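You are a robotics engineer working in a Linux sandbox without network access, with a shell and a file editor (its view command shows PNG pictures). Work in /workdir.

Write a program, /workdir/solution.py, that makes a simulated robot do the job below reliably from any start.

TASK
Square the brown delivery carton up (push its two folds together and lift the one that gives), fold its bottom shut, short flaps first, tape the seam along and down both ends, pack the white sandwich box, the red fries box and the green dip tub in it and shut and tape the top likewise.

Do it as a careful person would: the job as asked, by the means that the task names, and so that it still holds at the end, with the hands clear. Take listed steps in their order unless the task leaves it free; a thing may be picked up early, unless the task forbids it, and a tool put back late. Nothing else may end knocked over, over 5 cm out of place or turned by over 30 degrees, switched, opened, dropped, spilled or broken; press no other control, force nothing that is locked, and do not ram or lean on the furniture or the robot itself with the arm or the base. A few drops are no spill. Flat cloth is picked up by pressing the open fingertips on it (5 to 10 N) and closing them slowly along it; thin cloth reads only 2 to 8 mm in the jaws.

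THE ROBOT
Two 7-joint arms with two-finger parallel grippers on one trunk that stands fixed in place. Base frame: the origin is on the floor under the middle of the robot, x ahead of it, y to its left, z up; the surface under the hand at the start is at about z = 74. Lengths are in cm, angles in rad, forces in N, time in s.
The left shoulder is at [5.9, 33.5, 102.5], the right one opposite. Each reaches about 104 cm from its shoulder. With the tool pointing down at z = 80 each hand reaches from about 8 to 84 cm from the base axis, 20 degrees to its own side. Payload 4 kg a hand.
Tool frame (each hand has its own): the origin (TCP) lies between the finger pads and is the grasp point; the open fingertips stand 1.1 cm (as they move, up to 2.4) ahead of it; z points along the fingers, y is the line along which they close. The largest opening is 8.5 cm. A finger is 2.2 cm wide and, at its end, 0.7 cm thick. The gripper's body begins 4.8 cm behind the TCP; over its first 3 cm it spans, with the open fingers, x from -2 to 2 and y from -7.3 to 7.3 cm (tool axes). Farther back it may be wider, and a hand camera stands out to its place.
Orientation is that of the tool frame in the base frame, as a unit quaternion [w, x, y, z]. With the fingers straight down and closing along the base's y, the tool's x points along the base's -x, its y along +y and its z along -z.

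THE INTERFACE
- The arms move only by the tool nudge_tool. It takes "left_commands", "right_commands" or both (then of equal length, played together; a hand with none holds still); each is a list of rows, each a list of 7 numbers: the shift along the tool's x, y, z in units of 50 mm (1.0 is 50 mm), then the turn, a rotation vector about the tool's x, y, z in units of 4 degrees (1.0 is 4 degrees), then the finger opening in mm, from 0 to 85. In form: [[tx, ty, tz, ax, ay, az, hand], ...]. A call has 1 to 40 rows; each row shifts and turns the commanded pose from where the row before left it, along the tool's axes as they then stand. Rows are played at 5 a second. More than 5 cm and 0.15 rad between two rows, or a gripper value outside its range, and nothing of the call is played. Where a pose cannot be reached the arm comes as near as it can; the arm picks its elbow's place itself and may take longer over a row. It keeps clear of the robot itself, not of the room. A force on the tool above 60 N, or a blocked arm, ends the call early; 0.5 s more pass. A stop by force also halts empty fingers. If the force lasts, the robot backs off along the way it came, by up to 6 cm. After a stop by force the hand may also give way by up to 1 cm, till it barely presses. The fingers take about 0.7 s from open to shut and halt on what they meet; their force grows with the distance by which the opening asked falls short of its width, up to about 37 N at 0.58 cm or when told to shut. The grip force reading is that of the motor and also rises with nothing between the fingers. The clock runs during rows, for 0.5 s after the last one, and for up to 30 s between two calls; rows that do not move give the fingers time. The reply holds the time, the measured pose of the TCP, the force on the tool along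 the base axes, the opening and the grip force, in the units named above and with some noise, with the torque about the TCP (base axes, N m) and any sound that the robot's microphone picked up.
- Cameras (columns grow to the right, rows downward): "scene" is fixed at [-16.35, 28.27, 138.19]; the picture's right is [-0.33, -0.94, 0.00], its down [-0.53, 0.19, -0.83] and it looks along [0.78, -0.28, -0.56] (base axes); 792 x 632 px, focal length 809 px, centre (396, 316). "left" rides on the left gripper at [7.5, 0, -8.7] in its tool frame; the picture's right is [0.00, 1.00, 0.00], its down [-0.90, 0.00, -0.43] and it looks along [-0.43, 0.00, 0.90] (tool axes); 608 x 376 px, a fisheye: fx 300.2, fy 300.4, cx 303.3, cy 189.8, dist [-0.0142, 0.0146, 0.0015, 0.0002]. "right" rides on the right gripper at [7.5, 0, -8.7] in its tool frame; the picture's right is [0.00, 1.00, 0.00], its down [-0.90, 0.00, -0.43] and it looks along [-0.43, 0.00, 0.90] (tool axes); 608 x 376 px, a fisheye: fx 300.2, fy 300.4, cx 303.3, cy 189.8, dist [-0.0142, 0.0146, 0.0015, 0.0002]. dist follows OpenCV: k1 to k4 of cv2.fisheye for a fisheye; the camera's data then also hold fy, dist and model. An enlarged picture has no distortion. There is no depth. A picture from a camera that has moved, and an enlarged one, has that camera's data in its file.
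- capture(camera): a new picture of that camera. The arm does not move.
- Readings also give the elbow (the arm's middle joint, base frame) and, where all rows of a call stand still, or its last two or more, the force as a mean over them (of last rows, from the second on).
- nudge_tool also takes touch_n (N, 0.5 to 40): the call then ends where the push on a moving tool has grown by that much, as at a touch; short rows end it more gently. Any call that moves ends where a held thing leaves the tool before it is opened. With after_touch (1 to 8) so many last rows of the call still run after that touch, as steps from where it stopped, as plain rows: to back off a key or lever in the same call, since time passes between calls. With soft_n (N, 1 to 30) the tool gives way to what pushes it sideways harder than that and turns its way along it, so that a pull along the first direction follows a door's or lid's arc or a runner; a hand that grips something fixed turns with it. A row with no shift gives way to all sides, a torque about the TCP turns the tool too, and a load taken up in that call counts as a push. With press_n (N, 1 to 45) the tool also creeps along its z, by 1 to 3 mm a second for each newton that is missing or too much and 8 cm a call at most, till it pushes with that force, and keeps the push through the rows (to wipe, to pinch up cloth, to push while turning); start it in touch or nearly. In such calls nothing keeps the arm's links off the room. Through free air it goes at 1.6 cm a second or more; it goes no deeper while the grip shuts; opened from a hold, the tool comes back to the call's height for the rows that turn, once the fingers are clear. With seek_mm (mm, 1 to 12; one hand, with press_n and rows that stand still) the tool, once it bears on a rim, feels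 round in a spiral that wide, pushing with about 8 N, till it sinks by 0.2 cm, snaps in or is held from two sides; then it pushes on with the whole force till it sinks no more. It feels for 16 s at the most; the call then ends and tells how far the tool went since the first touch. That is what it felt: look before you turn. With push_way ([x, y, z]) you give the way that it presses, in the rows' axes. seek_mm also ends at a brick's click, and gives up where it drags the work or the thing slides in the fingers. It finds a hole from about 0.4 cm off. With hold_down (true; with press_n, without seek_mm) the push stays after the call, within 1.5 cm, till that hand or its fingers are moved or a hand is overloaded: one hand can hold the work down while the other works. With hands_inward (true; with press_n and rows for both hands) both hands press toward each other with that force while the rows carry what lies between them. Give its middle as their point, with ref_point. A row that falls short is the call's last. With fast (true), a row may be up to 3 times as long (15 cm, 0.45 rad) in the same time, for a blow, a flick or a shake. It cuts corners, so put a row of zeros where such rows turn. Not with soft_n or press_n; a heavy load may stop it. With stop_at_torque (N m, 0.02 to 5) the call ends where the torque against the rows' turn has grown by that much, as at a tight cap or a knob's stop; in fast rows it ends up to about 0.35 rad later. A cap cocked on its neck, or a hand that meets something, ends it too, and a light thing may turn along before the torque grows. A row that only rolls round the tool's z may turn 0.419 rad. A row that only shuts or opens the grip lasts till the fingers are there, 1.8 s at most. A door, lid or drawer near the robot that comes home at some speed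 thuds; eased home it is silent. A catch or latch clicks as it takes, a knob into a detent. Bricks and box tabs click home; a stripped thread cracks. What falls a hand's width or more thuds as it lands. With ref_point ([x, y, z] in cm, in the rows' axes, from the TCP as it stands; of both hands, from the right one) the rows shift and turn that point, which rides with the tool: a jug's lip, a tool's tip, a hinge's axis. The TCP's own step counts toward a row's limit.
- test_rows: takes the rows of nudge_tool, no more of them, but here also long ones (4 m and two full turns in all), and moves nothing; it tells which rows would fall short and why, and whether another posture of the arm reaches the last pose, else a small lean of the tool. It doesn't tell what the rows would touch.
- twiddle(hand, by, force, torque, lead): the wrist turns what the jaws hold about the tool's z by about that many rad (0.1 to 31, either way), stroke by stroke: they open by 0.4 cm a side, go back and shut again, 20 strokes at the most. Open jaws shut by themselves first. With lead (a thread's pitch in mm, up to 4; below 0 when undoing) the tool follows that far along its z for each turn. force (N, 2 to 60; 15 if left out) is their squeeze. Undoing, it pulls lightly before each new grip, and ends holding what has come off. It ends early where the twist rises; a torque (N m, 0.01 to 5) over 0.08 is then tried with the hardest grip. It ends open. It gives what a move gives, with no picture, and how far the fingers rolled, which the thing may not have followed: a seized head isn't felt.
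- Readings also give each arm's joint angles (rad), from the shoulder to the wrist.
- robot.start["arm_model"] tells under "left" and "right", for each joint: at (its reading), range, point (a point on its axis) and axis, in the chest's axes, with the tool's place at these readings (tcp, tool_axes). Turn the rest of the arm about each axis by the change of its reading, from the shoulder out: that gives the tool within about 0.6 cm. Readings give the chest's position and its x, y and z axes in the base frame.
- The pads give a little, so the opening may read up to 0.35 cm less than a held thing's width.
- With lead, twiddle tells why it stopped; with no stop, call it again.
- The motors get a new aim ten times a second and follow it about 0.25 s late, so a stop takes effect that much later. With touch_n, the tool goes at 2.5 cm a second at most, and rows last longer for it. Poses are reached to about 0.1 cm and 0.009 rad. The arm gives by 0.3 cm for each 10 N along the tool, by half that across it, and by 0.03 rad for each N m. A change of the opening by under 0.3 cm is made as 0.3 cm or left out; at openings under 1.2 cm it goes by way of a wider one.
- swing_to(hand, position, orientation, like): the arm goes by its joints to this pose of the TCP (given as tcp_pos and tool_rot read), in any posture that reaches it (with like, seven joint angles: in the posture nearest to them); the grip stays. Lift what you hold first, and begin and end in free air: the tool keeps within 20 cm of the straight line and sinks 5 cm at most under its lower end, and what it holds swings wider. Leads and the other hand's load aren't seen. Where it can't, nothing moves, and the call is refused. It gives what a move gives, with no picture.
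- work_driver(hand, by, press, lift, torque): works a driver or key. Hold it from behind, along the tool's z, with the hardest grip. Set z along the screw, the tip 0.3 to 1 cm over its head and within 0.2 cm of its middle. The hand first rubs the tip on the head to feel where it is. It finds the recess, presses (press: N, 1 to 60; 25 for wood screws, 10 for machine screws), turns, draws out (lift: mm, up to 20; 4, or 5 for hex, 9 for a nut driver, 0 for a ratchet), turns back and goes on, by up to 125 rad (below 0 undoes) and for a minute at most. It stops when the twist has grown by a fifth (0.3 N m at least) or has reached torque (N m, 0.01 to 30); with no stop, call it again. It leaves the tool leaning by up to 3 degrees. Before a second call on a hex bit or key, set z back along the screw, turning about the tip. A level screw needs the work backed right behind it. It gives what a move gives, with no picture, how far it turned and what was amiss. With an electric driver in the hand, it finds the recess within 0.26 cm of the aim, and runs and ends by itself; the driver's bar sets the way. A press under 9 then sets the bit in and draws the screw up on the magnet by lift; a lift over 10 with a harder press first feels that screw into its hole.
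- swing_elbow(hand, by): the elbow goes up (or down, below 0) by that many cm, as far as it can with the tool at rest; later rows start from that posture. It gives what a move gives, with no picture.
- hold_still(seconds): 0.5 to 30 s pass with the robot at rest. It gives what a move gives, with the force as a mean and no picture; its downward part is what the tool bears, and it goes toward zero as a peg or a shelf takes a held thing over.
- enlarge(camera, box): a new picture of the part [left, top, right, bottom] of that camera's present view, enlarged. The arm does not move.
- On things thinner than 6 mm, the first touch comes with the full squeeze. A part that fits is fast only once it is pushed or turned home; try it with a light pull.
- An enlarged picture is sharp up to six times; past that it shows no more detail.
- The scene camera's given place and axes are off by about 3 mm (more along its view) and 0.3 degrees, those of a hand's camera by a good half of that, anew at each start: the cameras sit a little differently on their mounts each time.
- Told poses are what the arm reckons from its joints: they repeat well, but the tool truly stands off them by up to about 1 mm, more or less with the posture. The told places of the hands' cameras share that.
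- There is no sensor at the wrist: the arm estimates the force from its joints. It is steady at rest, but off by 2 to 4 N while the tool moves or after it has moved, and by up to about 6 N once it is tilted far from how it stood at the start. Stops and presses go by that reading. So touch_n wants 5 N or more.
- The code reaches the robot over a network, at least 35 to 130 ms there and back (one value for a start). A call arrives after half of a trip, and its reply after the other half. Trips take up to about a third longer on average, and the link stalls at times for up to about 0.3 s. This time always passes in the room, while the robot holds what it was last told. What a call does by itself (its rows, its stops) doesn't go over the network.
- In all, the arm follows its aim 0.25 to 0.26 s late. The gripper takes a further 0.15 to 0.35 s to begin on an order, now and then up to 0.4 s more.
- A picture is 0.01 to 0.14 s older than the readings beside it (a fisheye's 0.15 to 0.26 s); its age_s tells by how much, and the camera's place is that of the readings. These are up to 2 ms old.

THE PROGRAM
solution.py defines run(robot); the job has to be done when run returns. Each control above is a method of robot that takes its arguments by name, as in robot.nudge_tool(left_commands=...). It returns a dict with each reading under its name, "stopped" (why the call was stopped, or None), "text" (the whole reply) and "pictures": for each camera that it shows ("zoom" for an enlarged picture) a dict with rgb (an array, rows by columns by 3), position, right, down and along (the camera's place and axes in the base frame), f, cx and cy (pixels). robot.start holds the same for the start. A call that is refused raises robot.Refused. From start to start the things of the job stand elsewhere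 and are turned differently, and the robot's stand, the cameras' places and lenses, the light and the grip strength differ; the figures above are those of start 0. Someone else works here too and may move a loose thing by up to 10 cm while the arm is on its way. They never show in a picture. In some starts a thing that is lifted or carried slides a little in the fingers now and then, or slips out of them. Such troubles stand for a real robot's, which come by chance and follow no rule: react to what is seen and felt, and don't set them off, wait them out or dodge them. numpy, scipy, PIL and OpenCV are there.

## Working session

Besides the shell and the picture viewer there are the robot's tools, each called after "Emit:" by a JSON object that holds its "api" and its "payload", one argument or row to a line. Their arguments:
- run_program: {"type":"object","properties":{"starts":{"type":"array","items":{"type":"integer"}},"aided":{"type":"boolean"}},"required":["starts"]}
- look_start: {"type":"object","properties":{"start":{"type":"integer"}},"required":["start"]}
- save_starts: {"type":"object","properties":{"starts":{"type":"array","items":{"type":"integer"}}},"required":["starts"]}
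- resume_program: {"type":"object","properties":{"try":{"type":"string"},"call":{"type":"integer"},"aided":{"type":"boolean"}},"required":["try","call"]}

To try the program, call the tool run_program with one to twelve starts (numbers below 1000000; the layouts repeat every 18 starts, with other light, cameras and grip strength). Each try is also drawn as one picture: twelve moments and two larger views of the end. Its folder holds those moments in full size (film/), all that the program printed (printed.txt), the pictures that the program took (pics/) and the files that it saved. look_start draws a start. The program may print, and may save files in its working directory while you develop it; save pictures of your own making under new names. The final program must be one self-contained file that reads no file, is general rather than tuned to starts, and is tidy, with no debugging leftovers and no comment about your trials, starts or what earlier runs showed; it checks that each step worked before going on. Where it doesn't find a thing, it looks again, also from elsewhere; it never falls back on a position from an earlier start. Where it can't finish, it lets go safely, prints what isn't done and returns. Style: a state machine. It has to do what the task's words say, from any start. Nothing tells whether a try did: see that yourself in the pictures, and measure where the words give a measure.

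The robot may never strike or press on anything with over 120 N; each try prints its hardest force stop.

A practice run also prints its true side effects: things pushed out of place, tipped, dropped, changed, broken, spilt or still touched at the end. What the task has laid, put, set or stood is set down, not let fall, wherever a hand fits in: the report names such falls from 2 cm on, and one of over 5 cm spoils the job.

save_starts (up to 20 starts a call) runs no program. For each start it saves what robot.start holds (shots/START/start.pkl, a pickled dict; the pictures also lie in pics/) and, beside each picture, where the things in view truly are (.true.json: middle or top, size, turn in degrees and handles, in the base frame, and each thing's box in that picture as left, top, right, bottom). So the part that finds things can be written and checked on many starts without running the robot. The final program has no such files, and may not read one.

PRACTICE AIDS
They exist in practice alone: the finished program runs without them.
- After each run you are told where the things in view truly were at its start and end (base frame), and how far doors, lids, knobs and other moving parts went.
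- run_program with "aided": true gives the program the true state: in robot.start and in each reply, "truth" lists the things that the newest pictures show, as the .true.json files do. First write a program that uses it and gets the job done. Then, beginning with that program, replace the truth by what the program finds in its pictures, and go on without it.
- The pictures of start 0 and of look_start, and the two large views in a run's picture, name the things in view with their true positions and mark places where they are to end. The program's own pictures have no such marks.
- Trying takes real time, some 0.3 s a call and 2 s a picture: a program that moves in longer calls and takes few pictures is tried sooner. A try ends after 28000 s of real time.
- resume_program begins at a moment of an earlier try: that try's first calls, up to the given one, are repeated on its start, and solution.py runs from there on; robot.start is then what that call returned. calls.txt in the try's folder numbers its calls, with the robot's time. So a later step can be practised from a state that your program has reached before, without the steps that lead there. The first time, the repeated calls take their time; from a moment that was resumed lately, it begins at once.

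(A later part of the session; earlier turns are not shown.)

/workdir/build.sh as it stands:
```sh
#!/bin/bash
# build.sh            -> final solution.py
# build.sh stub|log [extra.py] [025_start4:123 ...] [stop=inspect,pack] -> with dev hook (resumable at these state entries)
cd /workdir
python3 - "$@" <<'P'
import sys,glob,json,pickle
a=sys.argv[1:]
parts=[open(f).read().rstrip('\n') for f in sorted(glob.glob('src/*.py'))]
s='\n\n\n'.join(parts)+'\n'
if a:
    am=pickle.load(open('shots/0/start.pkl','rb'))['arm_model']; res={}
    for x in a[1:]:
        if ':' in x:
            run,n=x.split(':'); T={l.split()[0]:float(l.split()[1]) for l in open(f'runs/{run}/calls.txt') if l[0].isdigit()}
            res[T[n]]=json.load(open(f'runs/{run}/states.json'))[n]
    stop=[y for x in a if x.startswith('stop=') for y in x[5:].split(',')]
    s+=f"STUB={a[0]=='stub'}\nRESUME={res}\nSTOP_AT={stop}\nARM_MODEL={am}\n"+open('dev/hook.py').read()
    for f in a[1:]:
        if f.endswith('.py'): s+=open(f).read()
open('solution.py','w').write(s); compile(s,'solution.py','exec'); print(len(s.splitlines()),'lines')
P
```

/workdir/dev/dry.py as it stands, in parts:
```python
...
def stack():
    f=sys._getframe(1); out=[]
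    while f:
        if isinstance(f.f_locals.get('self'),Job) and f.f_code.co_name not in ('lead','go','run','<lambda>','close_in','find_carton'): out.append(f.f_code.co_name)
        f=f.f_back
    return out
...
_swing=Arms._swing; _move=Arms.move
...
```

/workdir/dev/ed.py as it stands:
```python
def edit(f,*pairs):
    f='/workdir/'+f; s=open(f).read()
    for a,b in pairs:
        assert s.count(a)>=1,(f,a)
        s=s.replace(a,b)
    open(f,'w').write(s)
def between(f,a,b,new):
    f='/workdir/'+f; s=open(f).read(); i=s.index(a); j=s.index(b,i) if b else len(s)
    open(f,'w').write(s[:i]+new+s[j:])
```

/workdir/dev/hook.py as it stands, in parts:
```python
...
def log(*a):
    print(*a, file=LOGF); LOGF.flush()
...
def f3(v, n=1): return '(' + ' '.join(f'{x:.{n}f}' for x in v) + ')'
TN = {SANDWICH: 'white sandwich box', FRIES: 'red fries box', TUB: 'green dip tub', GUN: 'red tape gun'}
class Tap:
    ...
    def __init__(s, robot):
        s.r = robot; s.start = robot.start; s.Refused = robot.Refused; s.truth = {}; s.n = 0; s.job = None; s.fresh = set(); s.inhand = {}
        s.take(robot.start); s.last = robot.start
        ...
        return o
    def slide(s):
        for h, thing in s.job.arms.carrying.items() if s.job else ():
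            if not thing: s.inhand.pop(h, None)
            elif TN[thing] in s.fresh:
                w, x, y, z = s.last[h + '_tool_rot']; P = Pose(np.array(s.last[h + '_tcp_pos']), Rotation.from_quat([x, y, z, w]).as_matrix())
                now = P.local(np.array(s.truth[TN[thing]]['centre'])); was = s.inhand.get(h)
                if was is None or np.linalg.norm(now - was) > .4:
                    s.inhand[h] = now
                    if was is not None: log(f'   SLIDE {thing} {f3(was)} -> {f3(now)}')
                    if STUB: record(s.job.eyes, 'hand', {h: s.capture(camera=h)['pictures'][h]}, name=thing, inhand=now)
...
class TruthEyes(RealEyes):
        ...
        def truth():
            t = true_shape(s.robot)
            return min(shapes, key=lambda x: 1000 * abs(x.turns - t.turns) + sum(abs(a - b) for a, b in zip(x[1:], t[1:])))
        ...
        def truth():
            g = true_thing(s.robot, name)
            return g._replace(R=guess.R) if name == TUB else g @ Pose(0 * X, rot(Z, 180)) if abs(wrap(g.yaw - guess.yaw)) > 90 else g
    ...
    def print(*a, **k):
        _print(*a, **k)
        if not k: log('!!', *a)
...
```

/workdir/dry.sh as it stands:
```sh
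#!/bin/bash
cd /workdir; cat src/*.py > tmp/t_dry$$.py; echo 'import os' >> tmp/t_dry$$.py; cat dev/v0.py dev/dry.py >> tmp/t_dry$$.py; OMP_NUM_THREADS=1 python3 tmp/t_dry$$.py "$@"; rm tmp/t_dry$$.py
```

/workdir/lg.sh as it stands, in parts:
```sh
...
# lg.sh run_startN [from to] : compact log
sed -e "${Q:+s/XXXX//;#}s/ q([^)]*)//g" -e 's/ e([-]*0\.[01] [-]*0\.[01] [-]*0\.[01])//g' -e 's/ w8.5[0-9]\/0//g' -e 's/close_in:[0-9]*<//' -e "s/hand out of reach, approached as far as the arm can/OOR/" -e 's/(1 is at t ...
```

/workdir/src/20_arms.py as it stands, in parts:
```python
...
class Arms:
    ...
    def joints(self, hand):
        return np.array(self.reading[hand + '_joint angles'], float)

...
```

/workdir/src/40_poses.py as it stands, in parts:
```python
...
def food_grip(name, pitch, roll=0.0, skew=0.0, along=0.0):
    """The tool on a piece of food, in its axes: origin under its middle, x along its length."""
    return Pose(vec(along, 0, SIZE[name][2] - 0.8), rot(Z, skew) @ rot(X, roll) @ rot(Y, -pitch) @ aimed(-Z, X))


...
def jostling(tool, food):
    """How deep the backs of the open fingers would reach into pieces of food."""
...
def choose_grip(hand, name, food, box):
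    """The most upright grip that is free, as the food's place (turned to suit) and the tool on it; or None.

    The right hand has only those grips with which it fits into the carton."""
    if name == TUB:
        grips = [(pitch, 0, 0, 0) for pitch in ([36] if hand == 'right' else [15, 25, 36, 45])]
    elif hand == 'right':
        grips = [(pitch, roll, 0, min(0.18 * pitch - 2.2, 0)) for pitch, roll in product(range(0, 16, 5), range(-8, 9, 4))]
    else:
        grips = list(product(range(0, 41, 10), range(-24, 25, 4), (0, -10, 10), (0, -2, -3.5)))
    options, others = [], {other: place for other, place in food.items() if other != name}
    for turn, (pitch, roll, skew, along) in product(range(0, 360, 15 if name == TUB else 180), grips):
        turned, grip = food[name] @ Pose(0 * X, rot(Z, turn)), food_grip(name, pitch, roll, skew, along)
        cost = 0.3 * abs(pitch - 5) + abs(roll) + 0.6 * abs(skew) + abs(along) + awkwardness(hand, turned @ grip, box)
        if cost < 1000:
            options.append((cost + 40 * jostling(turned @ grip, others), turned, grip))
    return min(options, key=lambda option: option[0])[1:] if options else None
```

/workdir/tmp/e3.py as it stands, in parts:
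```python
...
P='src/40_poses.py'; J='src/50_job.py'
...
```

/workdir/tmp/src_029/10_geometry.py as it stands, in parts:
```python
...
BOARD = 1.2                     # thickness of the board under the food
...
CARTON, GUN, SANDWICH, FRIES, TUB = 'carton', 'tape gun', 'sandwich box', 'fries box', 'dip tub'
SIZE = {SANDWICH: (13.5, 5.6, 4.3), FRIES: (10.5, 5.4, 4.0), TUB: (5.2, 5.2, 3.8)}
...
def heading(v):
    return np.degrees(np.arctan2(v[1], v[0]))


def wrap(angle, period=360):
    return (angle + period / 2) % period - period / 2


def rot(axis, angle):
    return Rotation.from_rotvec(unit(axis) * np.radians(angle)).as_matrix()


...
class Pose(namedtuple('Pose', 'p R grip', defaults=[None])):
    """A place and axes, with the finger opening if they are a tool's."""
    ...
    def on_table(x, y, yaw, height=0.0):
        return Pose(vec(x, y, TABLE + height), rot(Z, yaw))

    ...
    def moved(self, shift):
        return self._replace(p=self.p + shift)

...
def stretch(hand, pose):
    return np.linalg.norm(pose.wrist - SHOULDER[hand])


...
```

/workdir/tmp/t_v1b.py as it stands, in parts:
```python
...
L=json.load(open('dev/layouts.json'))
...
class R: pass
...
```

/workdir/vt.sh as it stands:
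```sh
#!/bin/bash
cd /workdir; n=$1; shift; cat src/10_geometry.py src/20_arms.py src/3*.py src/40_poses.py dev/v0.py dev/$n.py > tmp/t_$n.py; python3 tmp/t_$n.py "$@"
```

```bash
cd /workdir && cat > dev/v20.py <<'E'
for s in range(18):
    lay=L[str(s)] if isinstance(L,dict) else L[s]
    food={n:Pose.on_table(*lay[TN[n]]['centre'][:2],lay[TN[n]]['yaw'],BOARD) for n in SIZE}
    box=Pose.on_table(65,-18,-65); out=[]
    for n in list(food):
        t0=time.time(); h='right'; c=choose_grip(h,n,food,box)
        if not c: h='left'; c=choose_grip(h,n,food,box)
        if not c: out.append(n+' NONE')
        else:
            T=c[1]; roll=np.degrees(np.arcsin(T.R[2,1])); skew=wrap(heading(T.R[:,1])-90,180); pitch=np.degrees(np.arcsin(T.R[2,0]))
            out.append(f"{n[0]}{h[0]} p{pitch:.0f} r{roll:.0f} s{skew:.0f} a{T.p[0]:.1f} reach {stretch(h,c[0]@T):.1f} j{jostling(c[0]@T,{k:v for k,v in food.items() if k!=n}):.1f} {time.time()-t0:.1f}s")
        food.pop(n)
    print(s,' | '.join(out))
E
./vt.sh v20; cat dev/dry.py
```

```text
0 sr p10 r0 s0 a-0.4 reach 66.0 j0.0 0.0s | fr p15 r-4 s0 a0.0 reach 68.7 j0.0 0.0s | dr p36 r0 s0 a0.0 reach 63.4 j0.0 0.0s
1 sl p30 r0 s0 a0.0 reach 67.4 j0.0 0.2s | fl p20 r0 s0 a-2.0 reach 66.4 j0.0 0.2s | dl p25 r0 s0 a0.0 reach 64.0 j0.0 0.0s
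2 sl p0 r0 s0 a0.0 reach 55.1 j0.0 0.2s | fr p15 r8 s0 a0.0 reach 69.0 j0.0 0.0s | dr p36 r0 s0 a0.0 reach 52.3 j0.0 0.0s
3 sr p5 r0 s0 a-1.3 reach 62.5 j0.0 0.0s | fr p5 r0 s0 a-1.3 reach 64.0 j0.0 0.0s | dr p36 r0 s0 a0.0 reach 51.8 j0.0 0.0s
4 sr p5 r0 s0 a-1.3 reach 65.8 j0.0 0.0s | fr p5 r0 s0 a-1.3 reach 56.1 j0.0 0.0s | dr p36 r0 s0 a0.0 reach 36.6 j0.0 0.0s
5 sr p5 r0 s0 a-1.3 reach 55.2 j0.0 0.0s | fr p5 r0 s0 a-1.3 reach 52.0 j0.0 0.0s | dr p36 r0 s0 a0.0 reach 36.0 j0.0 0.0s
6 sl p0 r0 s0 a0.0 reach 55.8 j0.0 0.2s | fr p5 r0 s0 a-1.3 reach 64.9 j0.0 0.0s | dr p36 r0 s0 a0.0 reach 38.3 j0.0 0.0s
7 sl p9 r-24 s0 a-3.5 reach 70.5 j0.5 0.2s | fl p10 r-12 s0 a0.0 reach 68.3 j0.0 0.2s | dr p36 r0 s0 a0.0 reach 61.1 j0.0 0.0s
8 sr p5 r0 s0 a-1.3 reach 61.8 j0.0 0.0s | fr p5 r0 s0 a-1.3 reach 62.8 j0.0 0.0s | dr p36 r0 s0 a0.0 reach 50.2 j0.0 0.0s
9 sl p10 r0 s0 a0.0 reach 66.7 j0.0 0.2s | fl p20 r0 s0 a0.0 reach 66.7 j0.0 0.2s | dr p36 r0 s0 a0.0 reach 65.4 j0.0 0.0s
10 sr p15 r0 s0 a0.0 reach 68.1 j0.0 0.0s | fr p10 r0 s0 a-0.4 reach 65.2 j0.0 0.0s | dr p36 r0 s0 a0.0 reach 49.1 j0.0 0.0s
11 sr p5 r0 s0 a-1.3 reach 63.3 j0.0 0.0s | fr p15 r4 s0 a0.0 reach 67.5 j0.0 0.0s | dr p36 r0 s0 a0.0 reach 62.8 j0.0 0.0s
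12 sr p15 r0 s0 a0.0 reach 68.6 j0.0 0.0s | fl p10 r0 s0 a0.0 reach 67.7 j0.0 0.2s | dr p36 r0 s0 a0.0 reach 67.2 j0.0 0.0s
13 sr p5 r0 s0 a-1.3 reach 67.1 j0.0 0.0s | fr p5 r0 s0 a-1.3 reach 57.2 j0.0 0.0s | dr p36 r0 s0 a0.0 reach 36.7 j0.0 0.0s
14 sl p10 r0 s0 a-2.0 reach 67.0 j0.0 0.2s | fl p20 r0 s0 a0.0 reach 65.8 j0.0 0.2s | dr p36 r0 s0 a0.0 reach 64.5 j0.0 0.0s
15 sl p9 r20 s0 a-3.5 reach 69.9 j0.0 0.2s | fl p10 r8 s0 a0.0 reach 67.0 j0.0 0.2s | dr p36 r0 s0 a0.0 reach 62.1 j0.0 0.0s
16 sr p5 r0 s0 a-1.3 reach 47.8 j0.0 0.0s | fr p5 r0 s0 a-1.3 reach 48.9 j0.0 0.0s | dr p36 r0 s0 a0.0 reach 36.5 j0.0 0.0s
17 sr p5 r0 s0 a-1.3 reach 60.8 j0.0 0.0s | fr p5 r0 s0 a-1.3 reach 58.2 j0.0 0.0s | dr p36 r0 s0 a0.0 reach 42.4 j0.0 0.0s
# kinematic dry run of the whole job on the known layouts
import traceback
GUNS={0:(92,-28,33),1:(70,-66,18),2:(100,-32,48),3:(96,-36,40),4:(94,-37,45),5:(96,-38,30),6:(92,-31,46),7:(71,-64,-17),8:(91,-35,53),9:(67,-66,12),10:(95,-37,45),11:(95,-34,22),12:(66,-58,-1),13:(95,-37,39),14:(71,-63,-1),15:(77,-58,-1),16:(95,-37,41),17:(99,-36,55)}
E=json.load(open('dev/edges.json')); V=os.environ.get('V')
def stack():
    f=sys._getframe(1); out=[]
    while f:
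        if isinstance(f.f_locals.get('self'),Job) and f.f_code.co_name not in ('lead','go','run','<lambda>','close_in','find_carton'): out.append(f.f_code.co_name)
        f=f.f_back
    return out
class Fake:
    class Refused(Exception): pass
    def __init__(s,st):
        s.link={h:Linkage(st,h) for h in HANDS}; s.q={h:np.array(st[h+'_joint angles'],float) for h in HANDS}
        s.cmd={h:s.link[h].poses(s.q[h][None])[0] for h in HANDS}; s.grip=dict.fromkeys(HANDS,85); s.t=0; s.notes=[]; s.swings=0; s.ts=0; s.job=None
        s.start={**st,**s.reply()}; s.worst={}
    def reply(s,text=''):
        r={'text':text+'\nheard: rip snap','stopped':None,'time_s':s.t}; st=stack()
        for h in HANDS:
            p,R,P,_=s.link[h].forward(s.q[h][None]); x,y,z,w=Rotation.from_matrix(R[0]).as_quat(); wd=s.grip[h]/10
            if 'fold_long' in st and h=='left': wd=max(wd,.45)
            if 'pick' in st and wd<7: wd+=.4
            if h=='right' and s.job and ('fetch_gun' in st or s.job.arms.carrying[h]==GUN): wd=max(wd,2.2)
            r.update({h+'_tcp_pos':p[0],h+'_tool_rot':[w,x,y,z],h+'_joint angles':s.q[h],h+'_elbow':P[0,3],h+'_width':wd,h+'_finger_force':20,h+'_ft_force':[0,0,0]})
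        return r
    def note(s,key,v):
        s.worst[key]=max(s.worst.get(key,-9),v)
    def nudge_tool(s,touch_n=None,**c):
        n=len(next(iter(c.values()))); s.t+=.6; where='<'.join(stack()[:2])
        for k in range(n):
            s.t+=.2; text=''
            for key,rows in c.items():
                h=key[:-9]; row=np.array(rows[k]); assert np.linalg.norm(row[:3])<=1 and np.radians(4)*np.linalg.norm(row[3:6])<=.15 and 0<=row[6]<=85,row
                s.cmd[h]=s.cmd[h]@Pose(5*row[:3],Rotation.from_rotvec(np.radians(4)*row[3:6]).as_matrix()); s.grip[h]=row[6]
                q,m=s.link[h].approach(s.q[h][None],s.cmd[h],5); s.q[h]=q[0]; d,a=s.link[h].poses(q)[0].gap(s.cmd[h])
                if not 'travel' in [f.name for f in traceback.extract_stack()]:
                    s.note((where,h[0],'lim'),(np.abs(q[0])-s.link[h].ends+.25).max()); s.note((where,h[0],'sing'),.2-abs(q[0][5]))
                if d>.4 or a>2:
                    text+=f'{h} hand out of reach, approached: row {k+1} (\n'; s.cmd[h]=s.link[h].poses(q)[0]; s.notes.append(f'short {where} {h[0]} {d:.1f} {a:.0f} q{q[0].round(1)}')
            if os.environ.get('Q') and re.search(os.environ['Q'],where) and 'right_commands' in c and k%3==0: print('     ',where,k,s.q['right'].round(1),s.job.box.local(s.cmd['right'].p).round(0))
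            if text: break
        return s.reply(text)
    def swing_to(s,hand,position,orientation,like):
        w,x,y,z=orientation; g=Pose(np.array(position),Rotation.from_quat([x,y,z,w]).as_matrix())
        q,m=s.link[hand].approach(np.array([like]),g,20); dt=1+2.8*np.abs(q[0]-s.q[hand]).max(); s.t+=dt; s.ts+=dt; s.swings+=1
        s.q[hand]=q[0]; s.cmd[hand]=s.link[hand].poses(q)[0]
        if V: print('     swing',hand,q[0].round(1),f'{dt:.0f}s')
        return s.reply()
    def hold_still(s,seconds): s.t+=seconds; return s.reply()
class Eyes:
    def __init__(s,robot,arms): s.r=robot
    def survey(s):
        l=L[str(START)]; f={n:Pose.on_table(*l[TN[n]]['centre'][:2],l[TN[n]]['yaw'],BOARD*(n!=CARTON)) for n in (CARTON,*SIZE)}
        f[GUN]=Pose.on_table(*GUNS[START],3); return f
    def table_edge(s,flat):
        a,d=E[str(START)]; R=rot(Z,a); return Pose(R[:,1]*d+TABLE*Z,R)
    def carton(s,g,shape): return g.moved(3*g.R[:,0]) if 'make_room' in stack() and s.r.job.box.local(s.r.job.arms.aim['left'].p)[0]>-10 and g.gap(s.r.job.bench.flat)[0]<1 else g
    def likeliest(s,box,shapes): return shapes[0],box
    def gun(s,g): return g
    def food(s,n,g): return g
    def __getattr__(s,n): return lambda *a:True
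Arms.spread=lambda s,b:1
_up=upending
def upending(l,u,room):
    w=_up(l,u,room)
    if stack()[0]=='tape':
        b=placed(thing_balls(GUN), gun_grip().inverse()); j=room.__self__
        print(' up',j.box.local(w[4].p).round(0),'%.1f'%min((room(placed(b,p)[:,:3])-b[:,3]).min() for p in w),end='')
    return w
Roller.load=lambda s:9
Arms.lag=lambda s,h:(lambda j:j.box.R[:,0]*.37*max(0,13.6-(j.box.inverse()@s.aim[h]@s.held[h].inverse()).point(ROLLER)[0])+.35*Z)(s.robot.job)
_travel=Arms.travel; _arc=Arms._arc; _risk=Arms._risk; RISKS=[]
def risk(s,h,p):
    r=_risk(s,h,p); RISKS.append(r); return r
Arms._risk=risk
_swing=Arms._swing; _move=Arms.move
def swing(s,h,q,g):
    RISKS.clear(); _swing(s,h,q,g); s.robot.note(('<'.join(stack()[:2]),h[0],'swingrisk'),min(RISKS)-1.5)
Arms._swing=swing
def travel(s,**w):
    where='<'.join(stack()[:2]); start=dict(s.aim); n=s.robot.swings
    rk={h:_risk(s,h,_arc(s,h,listed(w[h])[0])) for h in w}
    _travel(s,**w)
    for h in w:
        way=listed(w[h]); st=s.linkage[h].strain(s.joints(h)[None],s._dense(h,way[0],way))[0]
        s.robot.note((where,h[0],'strain'),st-1.5)
        if s.robot.swings==n: s.robot.note((where,h[0],'risk'),rk[h]-1.5)
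        if V: print(f'  {where} {h[0]} q{s.joints(h).round(1)} strain {st:.1f} risk {rk[h]:.1f}')
Arms.travel=travel
for START in map(int,sys.argv[1:] or range(18)):
    t0=time.time(); r=Fake(pickle.load(open(f'shots/{START}/start.pkl','rb'))); j=r.job=Job(r); print('==',START,end=' '); j.run(j.survey)
    print(f'  {r.t:.0f}s swings {r.swings} {r.ts:.0f}s cpu {time.time()-t0:.0f}', '; '.join(f'{a} {h} {k} {v:.1f}' for (a,h,k),v in r.worst.items() if v>.05))
    for n in r.notes[:3]: print('    ',n)
```

```bash
cd /workdir && cat > dev/v21.py <<'E'
lay=L['7']; food={n:Pose.on_table(*lay[TN[n]]['centre'][:2],lay[TN[n]]['yaw'],BOARD) for n in SIZE}
box=Pose.on_table(65,-18,-65); P=food.pop(SANDWICH); o=[]
for turn,p,r,s,a in product((0,180),range(0,51,5),range(-24,25,2),range(-20,21,5),(0,-2,-3.5,-4.5)):
    T=P@Pose(0*X,rot(Z,turn))@food_grip(SANDWICH,p,r,s,a); st=stretch('left',T.moved(2*Z))
    if st<72: o.append((round(jostling(T,food),1),abs(r)+.6*abs(s)+abs(a),turn,p,r,s,a,round(st,1)))
o.sort(); print(*o[:25],sep='\n')
E
./vt.sh v21
```

```text
(0.0, 25.5, 0, 45, 12, 15, -4.5, np.float64(71.6))
(0.0, 25.5, 0, 50, 12, 15, -4.5, np.float64(71.7))
(0.0, 26.5, 0, 30, 16, 10, -4.5, np.float64(71.8))
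(0.0, 26.5, 0, 35, 16, 10, -4.5, np.float64(71.7))
(0.0, 26.5, 0, 40, 16, 10, -4.5, np.float64(71.7))
(0.0, 26.5, 0, 45, 16, 10, -4.5, np.float64(72.0))
(np.float64(0.0), 27.5, 0, 15, 20, 5, -4.5, np.float64(71.7))
(0.0, 27.5, 0, 20, 20, 5, -4.5, np.float64(71.4))
(0.0, 27.5, 0, 25, 20, 5, -4.5, np.float64(71.2))
(0.0, 27.5, 0, 30, 20, 5, -4.5, np.float64(71.3))
(np.float64(0.0), 27.5, 0, 35, 20, 5, -4.5, np.float64(71.5))
(0.0, 27.5, 0, 45, 14, 15, -4.5, np.float64(70.9))
(0.0, 27.5, 0, 50, 14, 15, -4.5, np.float64(71.0))
(np.float64(0.0), 28.5, 0, 25, 18, 10, -4.5, np.float64(71.2))
(0.0, 28.5, 0, 30, 18, 10, -4.5, np.float64(70.9))
(0.0, 28.5, 0, 35, 18, 10, -4.5, np.float64(70.9))
(0.0, 28.5, 0, 40, 18, 10, -4.5, np.float64(71.0))
(0.0, 28.5, 0, 45, 18, 10, -4.5, np.float64(71.2))
(np.float64(0.0), 28.5, 0, 50, 18, 10, -4.5, np.float64(71.7))
(0.0, 29.5, 0, 45, 16, 15, -4.5, np.float64(70.2))
(0.0, 29.5, 0, 50, 16, 15, -4.5, np.float64(70.4))
(np.float64(0.0), 30.5, 0, 25, 20, 10, -4.5, np.float64(70.3))
(0.0, 30.5, 0, 30, 20, 10, -4.5, np.float64(70.1))
(np.float64(0.0), 30.5, 0, 35, 20, 10, -4.5, np.float64(70.0))
(0.0, 31.5, 0, 45, 18, 15, -4.5, np.float64(69.5))
```

```bash
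cd /workdir && cat > tmp/e.py <<'E'
import sys; sys.path.insert(0,'dev')
from ed import *
edit('src/40_poses.py',("range(-24, 25, 4), (0, -10, 10), (0, -2, -3.5)))","range(-24, 25, 3), (0, -8, 8), (0, -2.5, -4.5)))"),("cost + 40 * jostling","cost + 100 * jostling"))
edit('dev/dry.py',("if 'pick' in st and wd<7: wd+=.4","if ('pick' in st or s.job and s.job.arms.carrying[h]) and wd<7: wd+=.4"))
edit('dev/hook.py',("    def slide(s):\n","""    def slide(s):
        for n, k in TN.items():
            if k in s.fresh and s.job:
                c = np.array(s.truth[k]['centre']); was = s.seen.get(k)
                if was is None or np.linalg.norm(c - was) > .6:
                    s.seen[k] = c
                    if was is not None and n not in s.job.arms.carrying.values(): log(f"   MOVED {n} {f3(was)} -> {f3(c)} yaw {s.truth[k]['yaw']} tilt {s.truth[k]['tilt']}")
"""),("s.inhand = {}","s.inhand = {}; s.seen = {}"))
E
python3 tmp/e.py; ./vt.sh v20 | grep '^7\|^15\|^1 '; ./dry.sh 1 7 15 2; ./build.sh log 029_start7:206 029_start3:251 stop=fold_short
```

```text
1 sl p30 r0 s0 a0.0 reach 67.4 j0.0 0.3s | fl p20 r0 s0 a-2.5 reach 65.9 j0.0 0.3s | dl p25 r0 s0 a0.0 reach 64.0 j0.0 0.0s
7 sl p19 r-18 s8 a-4.5 reach 71.8 j0.0 0.3s | fl p10 r-12 s0 a0.0 reach 68.3 j0.0 0.3s | dr p36 r0 s0 a0.0 reach 61.1 j0.0 0.0s
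15 sl p19 r21 s0 a-4.5 reach 69.2 j0.0 0.3s | fl p10 r6 s0 a0.0 reach 68.1 j0.0 0.2s | dr p36 r0 s0 a0.0 reach 62.1 j0.0 0.0s
== 1  up [ 42. -17.  12.] 0.8 up [ 41. -16.  12.] 0.7The carton is packed and taped.
  827s swings 40 138s cpu 23 watch<square l swingrisk 1.6; set_down<return_gun r risk 54.8
== 7  up [ 43. -21.  12.] 1.3 up [ 39. -19.  12.] 0.9The carton is packed and taped.
  814s swings 47 157s cpu 21 square l strain 0.3; square l sing 0.1; watch<square l swingrisk 1.7; fetch_gun r strain 0.1; tape r sing 0.2; return_gun r sing 0.1; set_down<return_gun r risk 54.8; set_down<return_gun r swingrisk 3.8
== 15  up [ 37. -12.  12.] 0.4 up [ 37. -12.  12.] 2.0The carton is packed and taped.
  780s swings 34 109s cpu 18 watch<square l swingrisk 1.6; fetch_gun r strain 0.2; tape r sing 0.2; return_gun r sing 0.2; set_down<return_gun r risk 54.8
== 2  up [37.  3. 12.] 2.2 up [36. -0. 12.] 2.0The carton is packed and taped.
  750s swings 35 111s cpu 19 square l lim 0.2; carry<turn l lim 0.1; fold_long l lim 0.1; set_down<return_gun r risk 54.8
1888 lines
```

Emit:
{"api": "resume_program", "payload": {
  "try": "029_start7",
  "call": 206,
  "aided": true
}}

```text
start 7: the program ran to its end; ended at 671 s after 118 calls; force stops 0; side effects: none; picture: runs/030_start7/film.png
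truly, at the start (base frame, cm): brown delivery carton middle [60.8, -15.5, 74.2], turned -100.0 degrees; white sandwich box middle [87.9, 13.3, 77.3], turned -89.0 degrees; brown delivery carton inside top [56.4, -14.8, 82.8], turned -100.0 degrees; red fries box middle [78.4, 13.5, 77.2], turned -94.0 degrees; green dip tub middle [69.4, 13.7, 77.1], turned -91.0 degrees; brown delivery carton back bottom flap middle [48.6, -30.6, 75.2], turned to 0.0 degrees (shut 90.0, open 0.0); brown delivery carton right bottom flap middle [48.4, -34.2, 74.5], turned to -0.0 degrees (shut 90.0, open 0.0); brown delivery carton back wall middle [57.8, -32.3, 75.2], turned to 178.0 degrees (shut 90.0, open 0.0); brown delivery carton front bottom flap middle [51.5, -13.9, 74.2], turned to 0.0 degrees (shut 90.0, open 0.0); brown delivery carton left bottom flap middle [52.5, -10.5, 74.9], turned to 0.0 degrees (shut 90.0, open 0.0); brown delivery carton right wall middle [57.2, -35.8, 74.5], turned to 2.0 degrees (shut 90.0, open 0.0); brown delivery carton left wall middle [61.4, -12.1, 74.9], turned to 2.0 degrees (shut 90.0, open 0.0); brown delivery carton back top flap middle [67.1, -33.9, 75.2], turned to 0.0 degrees (shut 90.0, open 0.0); brown delivery carton right top flap middle [66.1, -37.3, 74.5], turned to -0.0 degrees (shut 90.0, open 0.0); brown delivery carton front top flap middle [70.0, -17.2, 74.2], turned to 0.0 degrees (shut 90.0, open 0.0); brown delivery carton left top flap middle [70.3, -13.6, 74.9], turned to 0.0 degrees (shut 90.0, open 0.0)
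truly, at the end (base frame, cm): brown delivery carton middle [68.9, -19.1, 79.2], turned -64.0 degrees; white sandwich box middle [58.0, -15.9, 76.9], turned 16.0 degrees; brown delivery carton inside top [61.1, -22.9, 74.8], turned -64.0 degrees; red fries box middle [60.8, -22.5, 76.4], turned 26.0 degrees; green dip tub middle [64.2, -28.5, 76.6], turned 173.0 degrees; brown delivery carton right top flap middle [66.4, -33.9, 88.2], turned to -0.0 degrees (shut 90.0, open 0.0); brown delivery carton front top flap middle [68.9, -19.1, 88.6], turned to -0.3 degrees (shut 90.0, open 0.0); brown delivery carton back top flap middle [53.3, -26.7, 88.6], turned to 1.1 degrees (shut 90.0, open 0.0); brown delivery carton right wall middle [66.4, -33.9, 79.2], turned to 89.8 degrees (shut 90.0, open 0.0); brown delivery carton left top flap middle [55.7, -12.0, 88.2], turned to 0.6 degrees (shut 90.0, open 0.0); brown delivery carton back wall middle [53.3, -26.7, 79.2], turned to 90.2 degrees (shut 90.0, open 0.0); brown delivery carton right bottom flap middle [64.5, -30.0, 74.5], turned to 89.8 degrees (shut 90.0, open 0.0); brown delivery carton front bottom flap middle [65.0, -21.0, 74.2], turned to 90.1 degrees (shut 90.0, open 0.0); brown delivery carton back bottom flap middle [57.1, -24.9, 74.2], turned to 90.1 degrees (shut 90.0, open 0.0); brown delivery carton left wall middle [55.7, -12.0, 79.2], turned to 89.8 degrees (shut 90.0, open 0.0); brown delivery carton left bottom flap middle [57.6, -15.9, 74.5], turned to 89.8 degrees (shut 90.0, open 0.0)
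truly, parts that move: brown delivery carton back bottom flap turns from 90 (shut) to 0 (open) degrees: 0 at the start, 0 to 90.3 on the way, 90.1 at the end; brown delivery carton right bottom flap turns from 90 (shut) to 0 (open) degrees: -0 at the start, -0 to 125.5 on the way, 89.8 at the end; brown delivery carton back wall turns from 90 (shut) to 0 (open) degrees: 178 at the start, 45 to 178 on the way, 90.2 at the end; brown delivery carton front bottom flap turns from 90 (shut) to 0 (open) degrees: 0 at the start, -0.1 to 90.3 on the way, 90.1 at the end; brown delivery carton left bottom flap turns from 90 (shut) to 0 (open) degrees: 0 at the start, 0 to 131.9 on the way, 89.8 at the end; brown delivery carton right wall turns from 90 (shut) to 0 (open) degrees: 2 at the start, 2 to 135 on the way, 89.8 at the end; brown delivery carton left wall turns from 90 (shut) to 0 (open) degrees: 2 at the start, 2 to 135 on the way, 89.8 at the end; brown delivery carton back top flap turns from 90 (shut) to 0 (open) degrees: 0 at the start, -0.2 to 2 on the way, 1.1 at the end
```

Emit:
{"api": "resume_program", "payload": {
  "try": "029_start3",
  "call": 251,
  "aided": true
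}}

```text
start 3: the program ran to its end; ended at 653 s after 63 calls; force stops 0; side effects: none; picture: runs/031_start3/film.png
truly, at the start (base frame, cm): brown delivery carton middle [60.7, 1.3, 74.2], turned -44.0 degrees; white sandwich box middle [46.4, 18.7, 77.3], turned -130.0 degrees; brown delivery carton inside top [57.6, -1.9, 82.8], turned -44.0 degrees; red fries box middle [39.4, 25.1, 77.2], turned -135.0 degrees; green dip tub middle [32.7, 31.1, 77.1], turned -132.0 degrees; brown delivery carton left bottom flap middle [51.9, -2.7, 74.9], turned to 0.0 degrees (shut 90.0, open 0.0); brown delivery carton front bottom flap middle [54.2, -5.4, 74.2], turned to 0.0 degrees (shut 90.0, open 0.0); black order board middle [39.7, 24.7, 74.6], turned -132.0 degrees; brown delivery carton left wall middle [58.2, 3.8, 74.9], turned to 2.0 degrees (shut 90.0, open 0.0); brown delivery carton back bottom flap middle [66.3, -17.3, 75.2], turned to 0.0 degrees (shut 90.0, open 0.0); brown delivery carton left top flap middle [64.5, 10.2, 74.9], turned to 0.0 degrees (shut 90.0, open 0.0); brown delivery carton right bottom flap middle [69.1, -19.5, 74.5], turned to -0.0 degrees (shut 90.0, open 0.0); brown delivery carton back wall middle [72.9, -10.6, 75.2], turned to 178.0 degrees (shut 90.0, open 0.0); brown delivery carton front top flap middle [67.3, 8.0, 74.2], turned to 0.0 degrees (shut 90.0, open 0.0); brown delivery carton right wall middle [75.4, -13.0, 74.5], turned to 2.0 degrees (shut 90.0, open 0.0)
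truly, at the end (base frame, cm): brown delivery carton middle [73.1, -11.4, 79.2], turned -67.0 degrees; white sandwich box middle [63.0, -7.9, 76.9], turned -170.0 degrees; brown delivery carton inside top [65.2, -14.8, 74.8], turned -67.0 degrees; red fries box middle [64.9, -14.7, 76.4], turned -157.0 degrees; green dip tub middle [68.0, -20.7, 76.6], turned 94.0 degrees; brown delivery carton right top flap middle [69.9, -25.9, 88.2], turned to 1.4 degrees (shut 90.0, open 0.0); brown delivery carton front top flap middle [73.1, -11.4, 88.6], turned to -0.0 degrees (shut 90.0, open 0.0); brown delivery carton back top flap middle [57.3, -18.2, 88.6], turned to 1.0 degrees (shut 90.0, open 0.0); brown delivery carton right wall middle [69.9, -26.0, 79.2], turned to 89.8 degrees (shut 90.0, open 0.0); brown delivery carton left top flap middle [60.4, -3.6, 88.2], turned to 0.0 degrees (shut 90.0, open 0.0); brown delivery carton back wall middle [57.2, -18.2, 79.2], turned to 90.2 degrees (shut 90.0, open 0.0); brown delivery carton right bottom flap middle [68.3, -22.0, 74.5], turned to 89.8 degrees (shut 90.0, open 0.0); brown delivery carton front bottom flap middle [69.2, -13.1, 74.2], turned to 90.1 degrees (shut 90.0, open 0.0); brown delivery carton back bottom flap middle [61.2, -16.5, 74.2], turned to 90.1 degrees (shut 90.0, open 0.0); brown delivery carton left wall middle [60.4, -3.6, 79.2], turned to 89.8 degrees (shut 90.0, open 0.0); brown delivery carton left bottom flap middle [62.1, -7.6, 74.5], turned to 89.8 degrees (shut 90.0, open 0.0)
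truly, parts that move: brown delivery carton left bottom flap turns from 90 (shut) to 0 (open) degrees: 0 at the start, 0 to 129.3 on the way, 89.8 at the end; brown delivery carton front bottom flap turns from 90 (shut) to 0 (open) degrees: 0 at the start, 0 to 90.3 on the way, 90.1 at the end; brown delivery carton left wall turns from 90 (shut) to 0 (open) degrees: 2 at the start, 2 to 135 on the way, 89.8 at the end; brown delivery carton back bottom flap turns from 90 (shut) to 0 (open) degrees: 0 at the start, 0 to 90.3 on the way, 90.1 at the end; brown delivery carton left top flap turns from 90 (shut) to 0 (open) degrees: 0 at the start, 0 to 0 on the way, 0 at the end; brown delivery carton right bottom flap turns from 90 (shut) to 0 (open) degrees: -0 at the start, -0 to 128.2 on the way, 89.8 at the end; brown delivery carton back wall turns from 90 (shut) to 0 (open) degrees: 178 at the start, 45 to 178 on the way, 90.2 at the end; brown delivery carton front top flap turns from 90 (shut) to 0 (open) degrees: 0 at the start, -0.2 to 1.3 on the way, -0 at the end
pack: the fingers do not get down round the fries box
```

```bash
cd /workdir; grep -v inside runs/030_start7/log.txt | sed -E 's/ q\([^)]*\)//g; s/ like\([^)]*\)//' | sed -n 8,30p | cut -c1-200; echo; grep -v inside runs/031_start3/log.txt | sed -E 's/ q\([^)]*\)//g' | head -22 | cut -c1-200; grep -c . runs/031_start3/log.txt
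```

```text
   see food sandwich box (87.8 13.4) 90 err(0.1 0.1) -0.9 (0.97 0.95 15469.20) 0.8s
[10] 463s close_in:137<pick:517 |l p(-25.0 39.7 12.3) e(-1.3 0.9 0.4) F(-1 -0 -2) w7.84/0
   see food sandwich box (87.8 13.3) 90 err(0.0 0.1) -0.9 (0.96 1.00 13699.80) 0.8s
[14] 468s pick:519<pass_on:495 |l p(-24.5 40.6 9.4) e(0.5 0.8 -2.9) F(-2 -1 -2) w7.84/0
[15] 470s pick:520<pass_on:495 |l p(-24.2 42.1 4.9) e(0.3 1.5 -4.5) F(2 -0 2) w7.84/0
[16] 472s pick:522<pass_on:495 |l p(-24.2 42.1 5.0) e(-0.2 0.1 0.3) F(-1 -2 4) w6.40/39
[17] 474s pick:526<pass_on:495 |l p(-24.1 42.1 6.8) e(-0.0 0.0 2.1) F(-2 -0 -3) w5.92/37 => lw=90 d(-0.0 -0.3) -1 t90 in(2.9 0.4 4.7)
[18] 475s rise:118<pick:527 |l p(-25.7 39.2 12.8) e(-1.6 -2.9 6.0) F(-1 -1 -2) w5.92/36 => lw=90 d(-0.0 -0.3) -1 t90 in(2.8 0.3 4.9)
[19] 478s set_down:533<pass_on:500 swing_to |l p(-50.0 57.6 41.8) e(-24.4 18.4 29.1) F(1 -1 -2) w5.92/36 => lw=90 d(-0.0 -0.3) -1 t90 in(2.7 0.4 4.9)
[20] set_down:533<pass_on:500 REFUSED swing_to it found no way there; nothing moved
[20] 481s set_down:533<pass_on:500 swing_to |l p(-36.5 57.6 54.5) e(13.5 0.1 12.7) F(0 -3 -4) w5.84/34 => lw=90 d(-0.0 -0.3) -1 t90 in(3.4 0.5 4.2)
   SLIDE sandwich box (2.9 0.4 4.7) -> (3.4 0.5 4.2)
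[21] 484s set_down:533<pass_on:500 swing_to |l p(-33.8 57.7 57.0) e(2.7 0.0 2.5) F(2 -1 -3) w5.60/20 => lw=90 d(-0.0 -0.3) -1 t90 in(3.8 0.1 3.5)
   SLIDE sandwich box (3.4 0.5 4.2) -> (3.8 0.1 3.5)
[22] 490s set_down:533<pass_on:500 swing_to |l p(-37.6 36.3 32.2) e(-3.8 -21.4 -24.8) F(-0 -2 -2) w5.60/19 => lw=90 d(-0.0 -0.3) -1 t90 in(3.8 0.2 3.5)
[23] 492s set_down:533<pass_on:500 swing_to |l p(-23.5 0.5 10.5) e(14.1 -35.8 -21.7) F(-1 0 -0) w5.57/19 => lw=90 d(-0.0 -0.3) -1 t90 in(3.8 0.1 3.6)
[24] 493s set_down:533<pass_on:500 |l p(-23.5 0.5 10.5) e(-0.0 0.0 0.0) F(-1 0 -0) w5.57/19 => lw=90 d(-0.0 -0.3) -1 t90 in(3.8 -0.0 3.6)
[25] 494s set_down:534<pass_on:500 |l p(-23.5 0.5 6.5) e(-0.0 -0.0 -4.0) F(0 -1 -2) w5.57/19 => lw=90 d(-0.0 -0.3) -1 t90 in(3.8 0.0 3.7)
[26] 496s set_down:535<pass_on:500 |l p(-23.5 0.5 5.2) e(0.0 -0.0 -1.3) F(-0 -1 -4) w5.52/18 STOP stopped in row 6 (left hand): the force on the tool changed by as much as was asked; the commanded pos
   SLIDE sandwich box (3.8 0.1 3.5) -> (3.4 0.0 4.3)
[27] 498s release:548<set_down:536 |l p(-23.5 0.5 5.2) e(0.0 -0.0 0.0) F(-0 -2 -2) w6.40/0 => lw=90 d(-0.0 -0.3) -1 t90
   MOVED sandwich box (54.9 1.8 77.2) -> (54.6 1.9 76.1) yaw 37.0 tilt 0
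[28] 500s set_down:538<pass_on:500 |l p(-21.4 0.8 11.8) e(2.1 0.3 6.7) F(-0 -2 0) w6.40/0 => lw=90 d(0.1 -0.3) -1 t90

>> pack at call 0
[1] 544s park:490<pack:462 |l p(-67.0 4.5 36.0) e(-0.0 -0.0 -0.0) F(-0 2 1) w6.12/0 => lw=90 d(-0.2 -0.1) -1 t90
[2] 548s close_in:137<pick:517 |r p(-46.8 -8.4 12.6) e(-42.6 -7.1 -12.8) F(1 -1 1) w7.80/0
   see food fries box (39.5 25.0) 45 err(-0.0 -0.1) -0.2 (0.99 1.00 15912.60) 0.7s
[6] 552s pick:519<pack:463 |r p(-46.5 -8.4 9.4) e(0.3 -0.0 -3.1) F(-1 -1 2) w7.80/0
   MOVED fries box (39.4 25.1 77.2) -> (43.3 19.6 77.2) yaw -129.0 tilt 0
[7] 555s pick:520<pack:463 |r p(-46.6 -8.3 6.6) e(-0.1 0.1 -2.9) F(2 -2 3) w7.84/1 STOP stopped in row 9 (right hand): the force on the tool changed by as much as was asked; the commanded pose now lie
!! pack: the fingers do not get down round the fries box
[8] 557s back_off:129<recover:77 |l p(-67.0 4.5 36.0) e(0.0 0.0 0.0) F(-0 1 1) w7.12/0
[9] 558s back_off:130<recover:77 |l p(-67.3 3.9 39.4) e(-0.2 -0.6 3.4) F(-1 1 0) w7.12/0
[10] 560s back_off:129<recover:77 |r p(-46.6 -8.4 6.5) e(-0.0 -0.1 -0.1) F(1 -2 1) w8.52/0
[11] 561s back_off:130<recover:77 |r p(-46.5 -8.6 10.0) e(0.1 -0.3 3.4) F(1 -2 1) w8.52/0
[12] 563s rise:118<back_off:131 |r p(-46.4 -8.6 24.5) e(0.1 0.0 14.4) F(0 -2 0) w8.52/0
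>> pack at call 12
[13] 566s park:490<pack:462 |l p(-67.0 4.5 36.0) e(0.2 0.6 -3.5) F(-2 1 0) w7.12/0
[14] 570s close_in:137<pick:517 |r p(-46.6 -8.5 12.4) e(-0.0 0.1 -12.2) F(0 -1 1) w7.84/0
   see food fries box (43.3 19.6) 52 err(-0.0 -0.1) 0.5 (0.99 1.00 17078.40) 0.9s
[18] 574s close_in:137<pick:517 |r p(-40.0 -7.0 12.3) e(6.6 1.5 -0.0) F(1 -2 1) w7.84/0
   see food fries box (43.5 19.6) 52 err(0.1 -0.2) 0.5 (0.98 1.00 16568.00) 0.7s
[22] 578s pick:519<pack:463 |r p(-39.9 -6.8 9.4) e(0.1 0.1 -2.9) F(1 -1 1) w7.84/0
[23] 582s pick:520<pack:463 |r p(-39.9 -6.9 4.4) e(-0.0 -0.0 -5.0) F(0 -1 2) w7.84/0
[24] 584s pick:522<pack:463 |r p(-39.9 -6.9 4.5) e(0.0 0.0 0.1) F(0 -2 2) w5.36/12
63
```

```bash
cd /workdir
cat > tmp/e.py <<'E'
import sys; sys.path.insert(0,'dev')
from ed import *
edit('dev/dry.py',("    RISKS.clear(); _swing(s,h,q,g);","    if s.carrying[h]: s.robot.notes.append(f'LADEN SWING {stack()[:2]} {h} {s.carrying[h]} {s.joints(h).round(1)} -> {q.round(1)}')\n    RISKS.clear(); _swing(s,h,q,g);"),("r.notes[:3]","r.notes[:5]"))
E
python3 tmp/e.py; (./dry.sh 0 1 2 3 4 5 6 7 8 > tmp/d1.txt &  ./dry.sh 9 10 11 12 13 14 15 16 17 > tmp/d2.txt; wait); cat tmp/d1.txt tmp/d2.txt | grep '==\|LADEN\|short' | cut -c1-190 | sed 's/ up \[.*The/ The/'; grep -c 'swing_to.* in(' runs/029_start*/log.txt
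```

```text
== 0  The carton is packed and taped.
     LADEN SWING ['pack'] right dip tub [ 1.   0.9 -0.   0.9 -0.1  0.8  0.1] -> [ 0.7  0.9  0.4  0.9  0.4  1.4 -1.6]
== 1  The carton is packed and taped.
     LADEN SWING ['set_down', 'pass_on'] left dip tub [-0.1  1.  -0.5  1.   0.5  0.8 -0.1] -> [ 0.   0.9 -0.9  1.7  1.2  0.6 -0.8]
== 2  The carton is packed and taped.
== 3  The carton is packed and taped.
== 4  The carton is packed and taped.
     LADEN SWING ['pack'] right dip tub [ 0.6  0.3  0.1  1.9  2.3 -0.8 -1.5] -> [ 0.6  0.7  0.3  1.2  0.4  1.2 -1.6]
== 5  The carton is packed and taped.
== 6  The carton is packed and taped.
== 7  The carton is packed and taped.
     LADEN SWING ['set_down', 'pass_on'] left sandwich box [-0.1  1.2 -0.7  0.7  0.5  1.   1.2] -> [ 0.5  1.1 -0.9  1.  -2.  -1.7  1.4]
     LADEN SWING ['set_down', 'return_gun'] right tape gun [-1.4  1.5 -1.5  1.9 -0.9 -1.  -1.1] -> [-1.2  1.1 -1.   1.9 -0.8 -0.6 -1.6]
== 8  The carton is packed and taped.
== 9  The carton is packed and taped.
== 10  The carton is packed and taped.
== 11  The carton is packed and taped.
== 12  The carton is packed and taped.
== 13  The carton is packed and taped.
     LADEN SWING ['pack'] right dip tub [ 0.6  0.3  0.1  1.9  2.3 -0.8 -1.5] -> [ 0.6  0.7  0.3  1.2  0.4  1.2 -1.6]
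== 14  The carton is packed and taped.
== 15  The carton is packed and taped.
== 16  The carton is packed and taped.
== 17  The carton is packed and taped.
runs/029_start0/log.txt:5
runs/029_start1/log.txt:5
runs/029_start10/log.txt:4
runs/029_start11/log.txt:3
runs/029_start13/log.txt:17
runs/029_start16/log.txt:4
runs/029_start17/log.txt:1
runs/029_start3/log.txt:1
runs/029_start4/log.txt:2
runs/029_start5/log.txt:1
runs/029_start6/log.txt:3
runs/029_start7/log.txt:1
```

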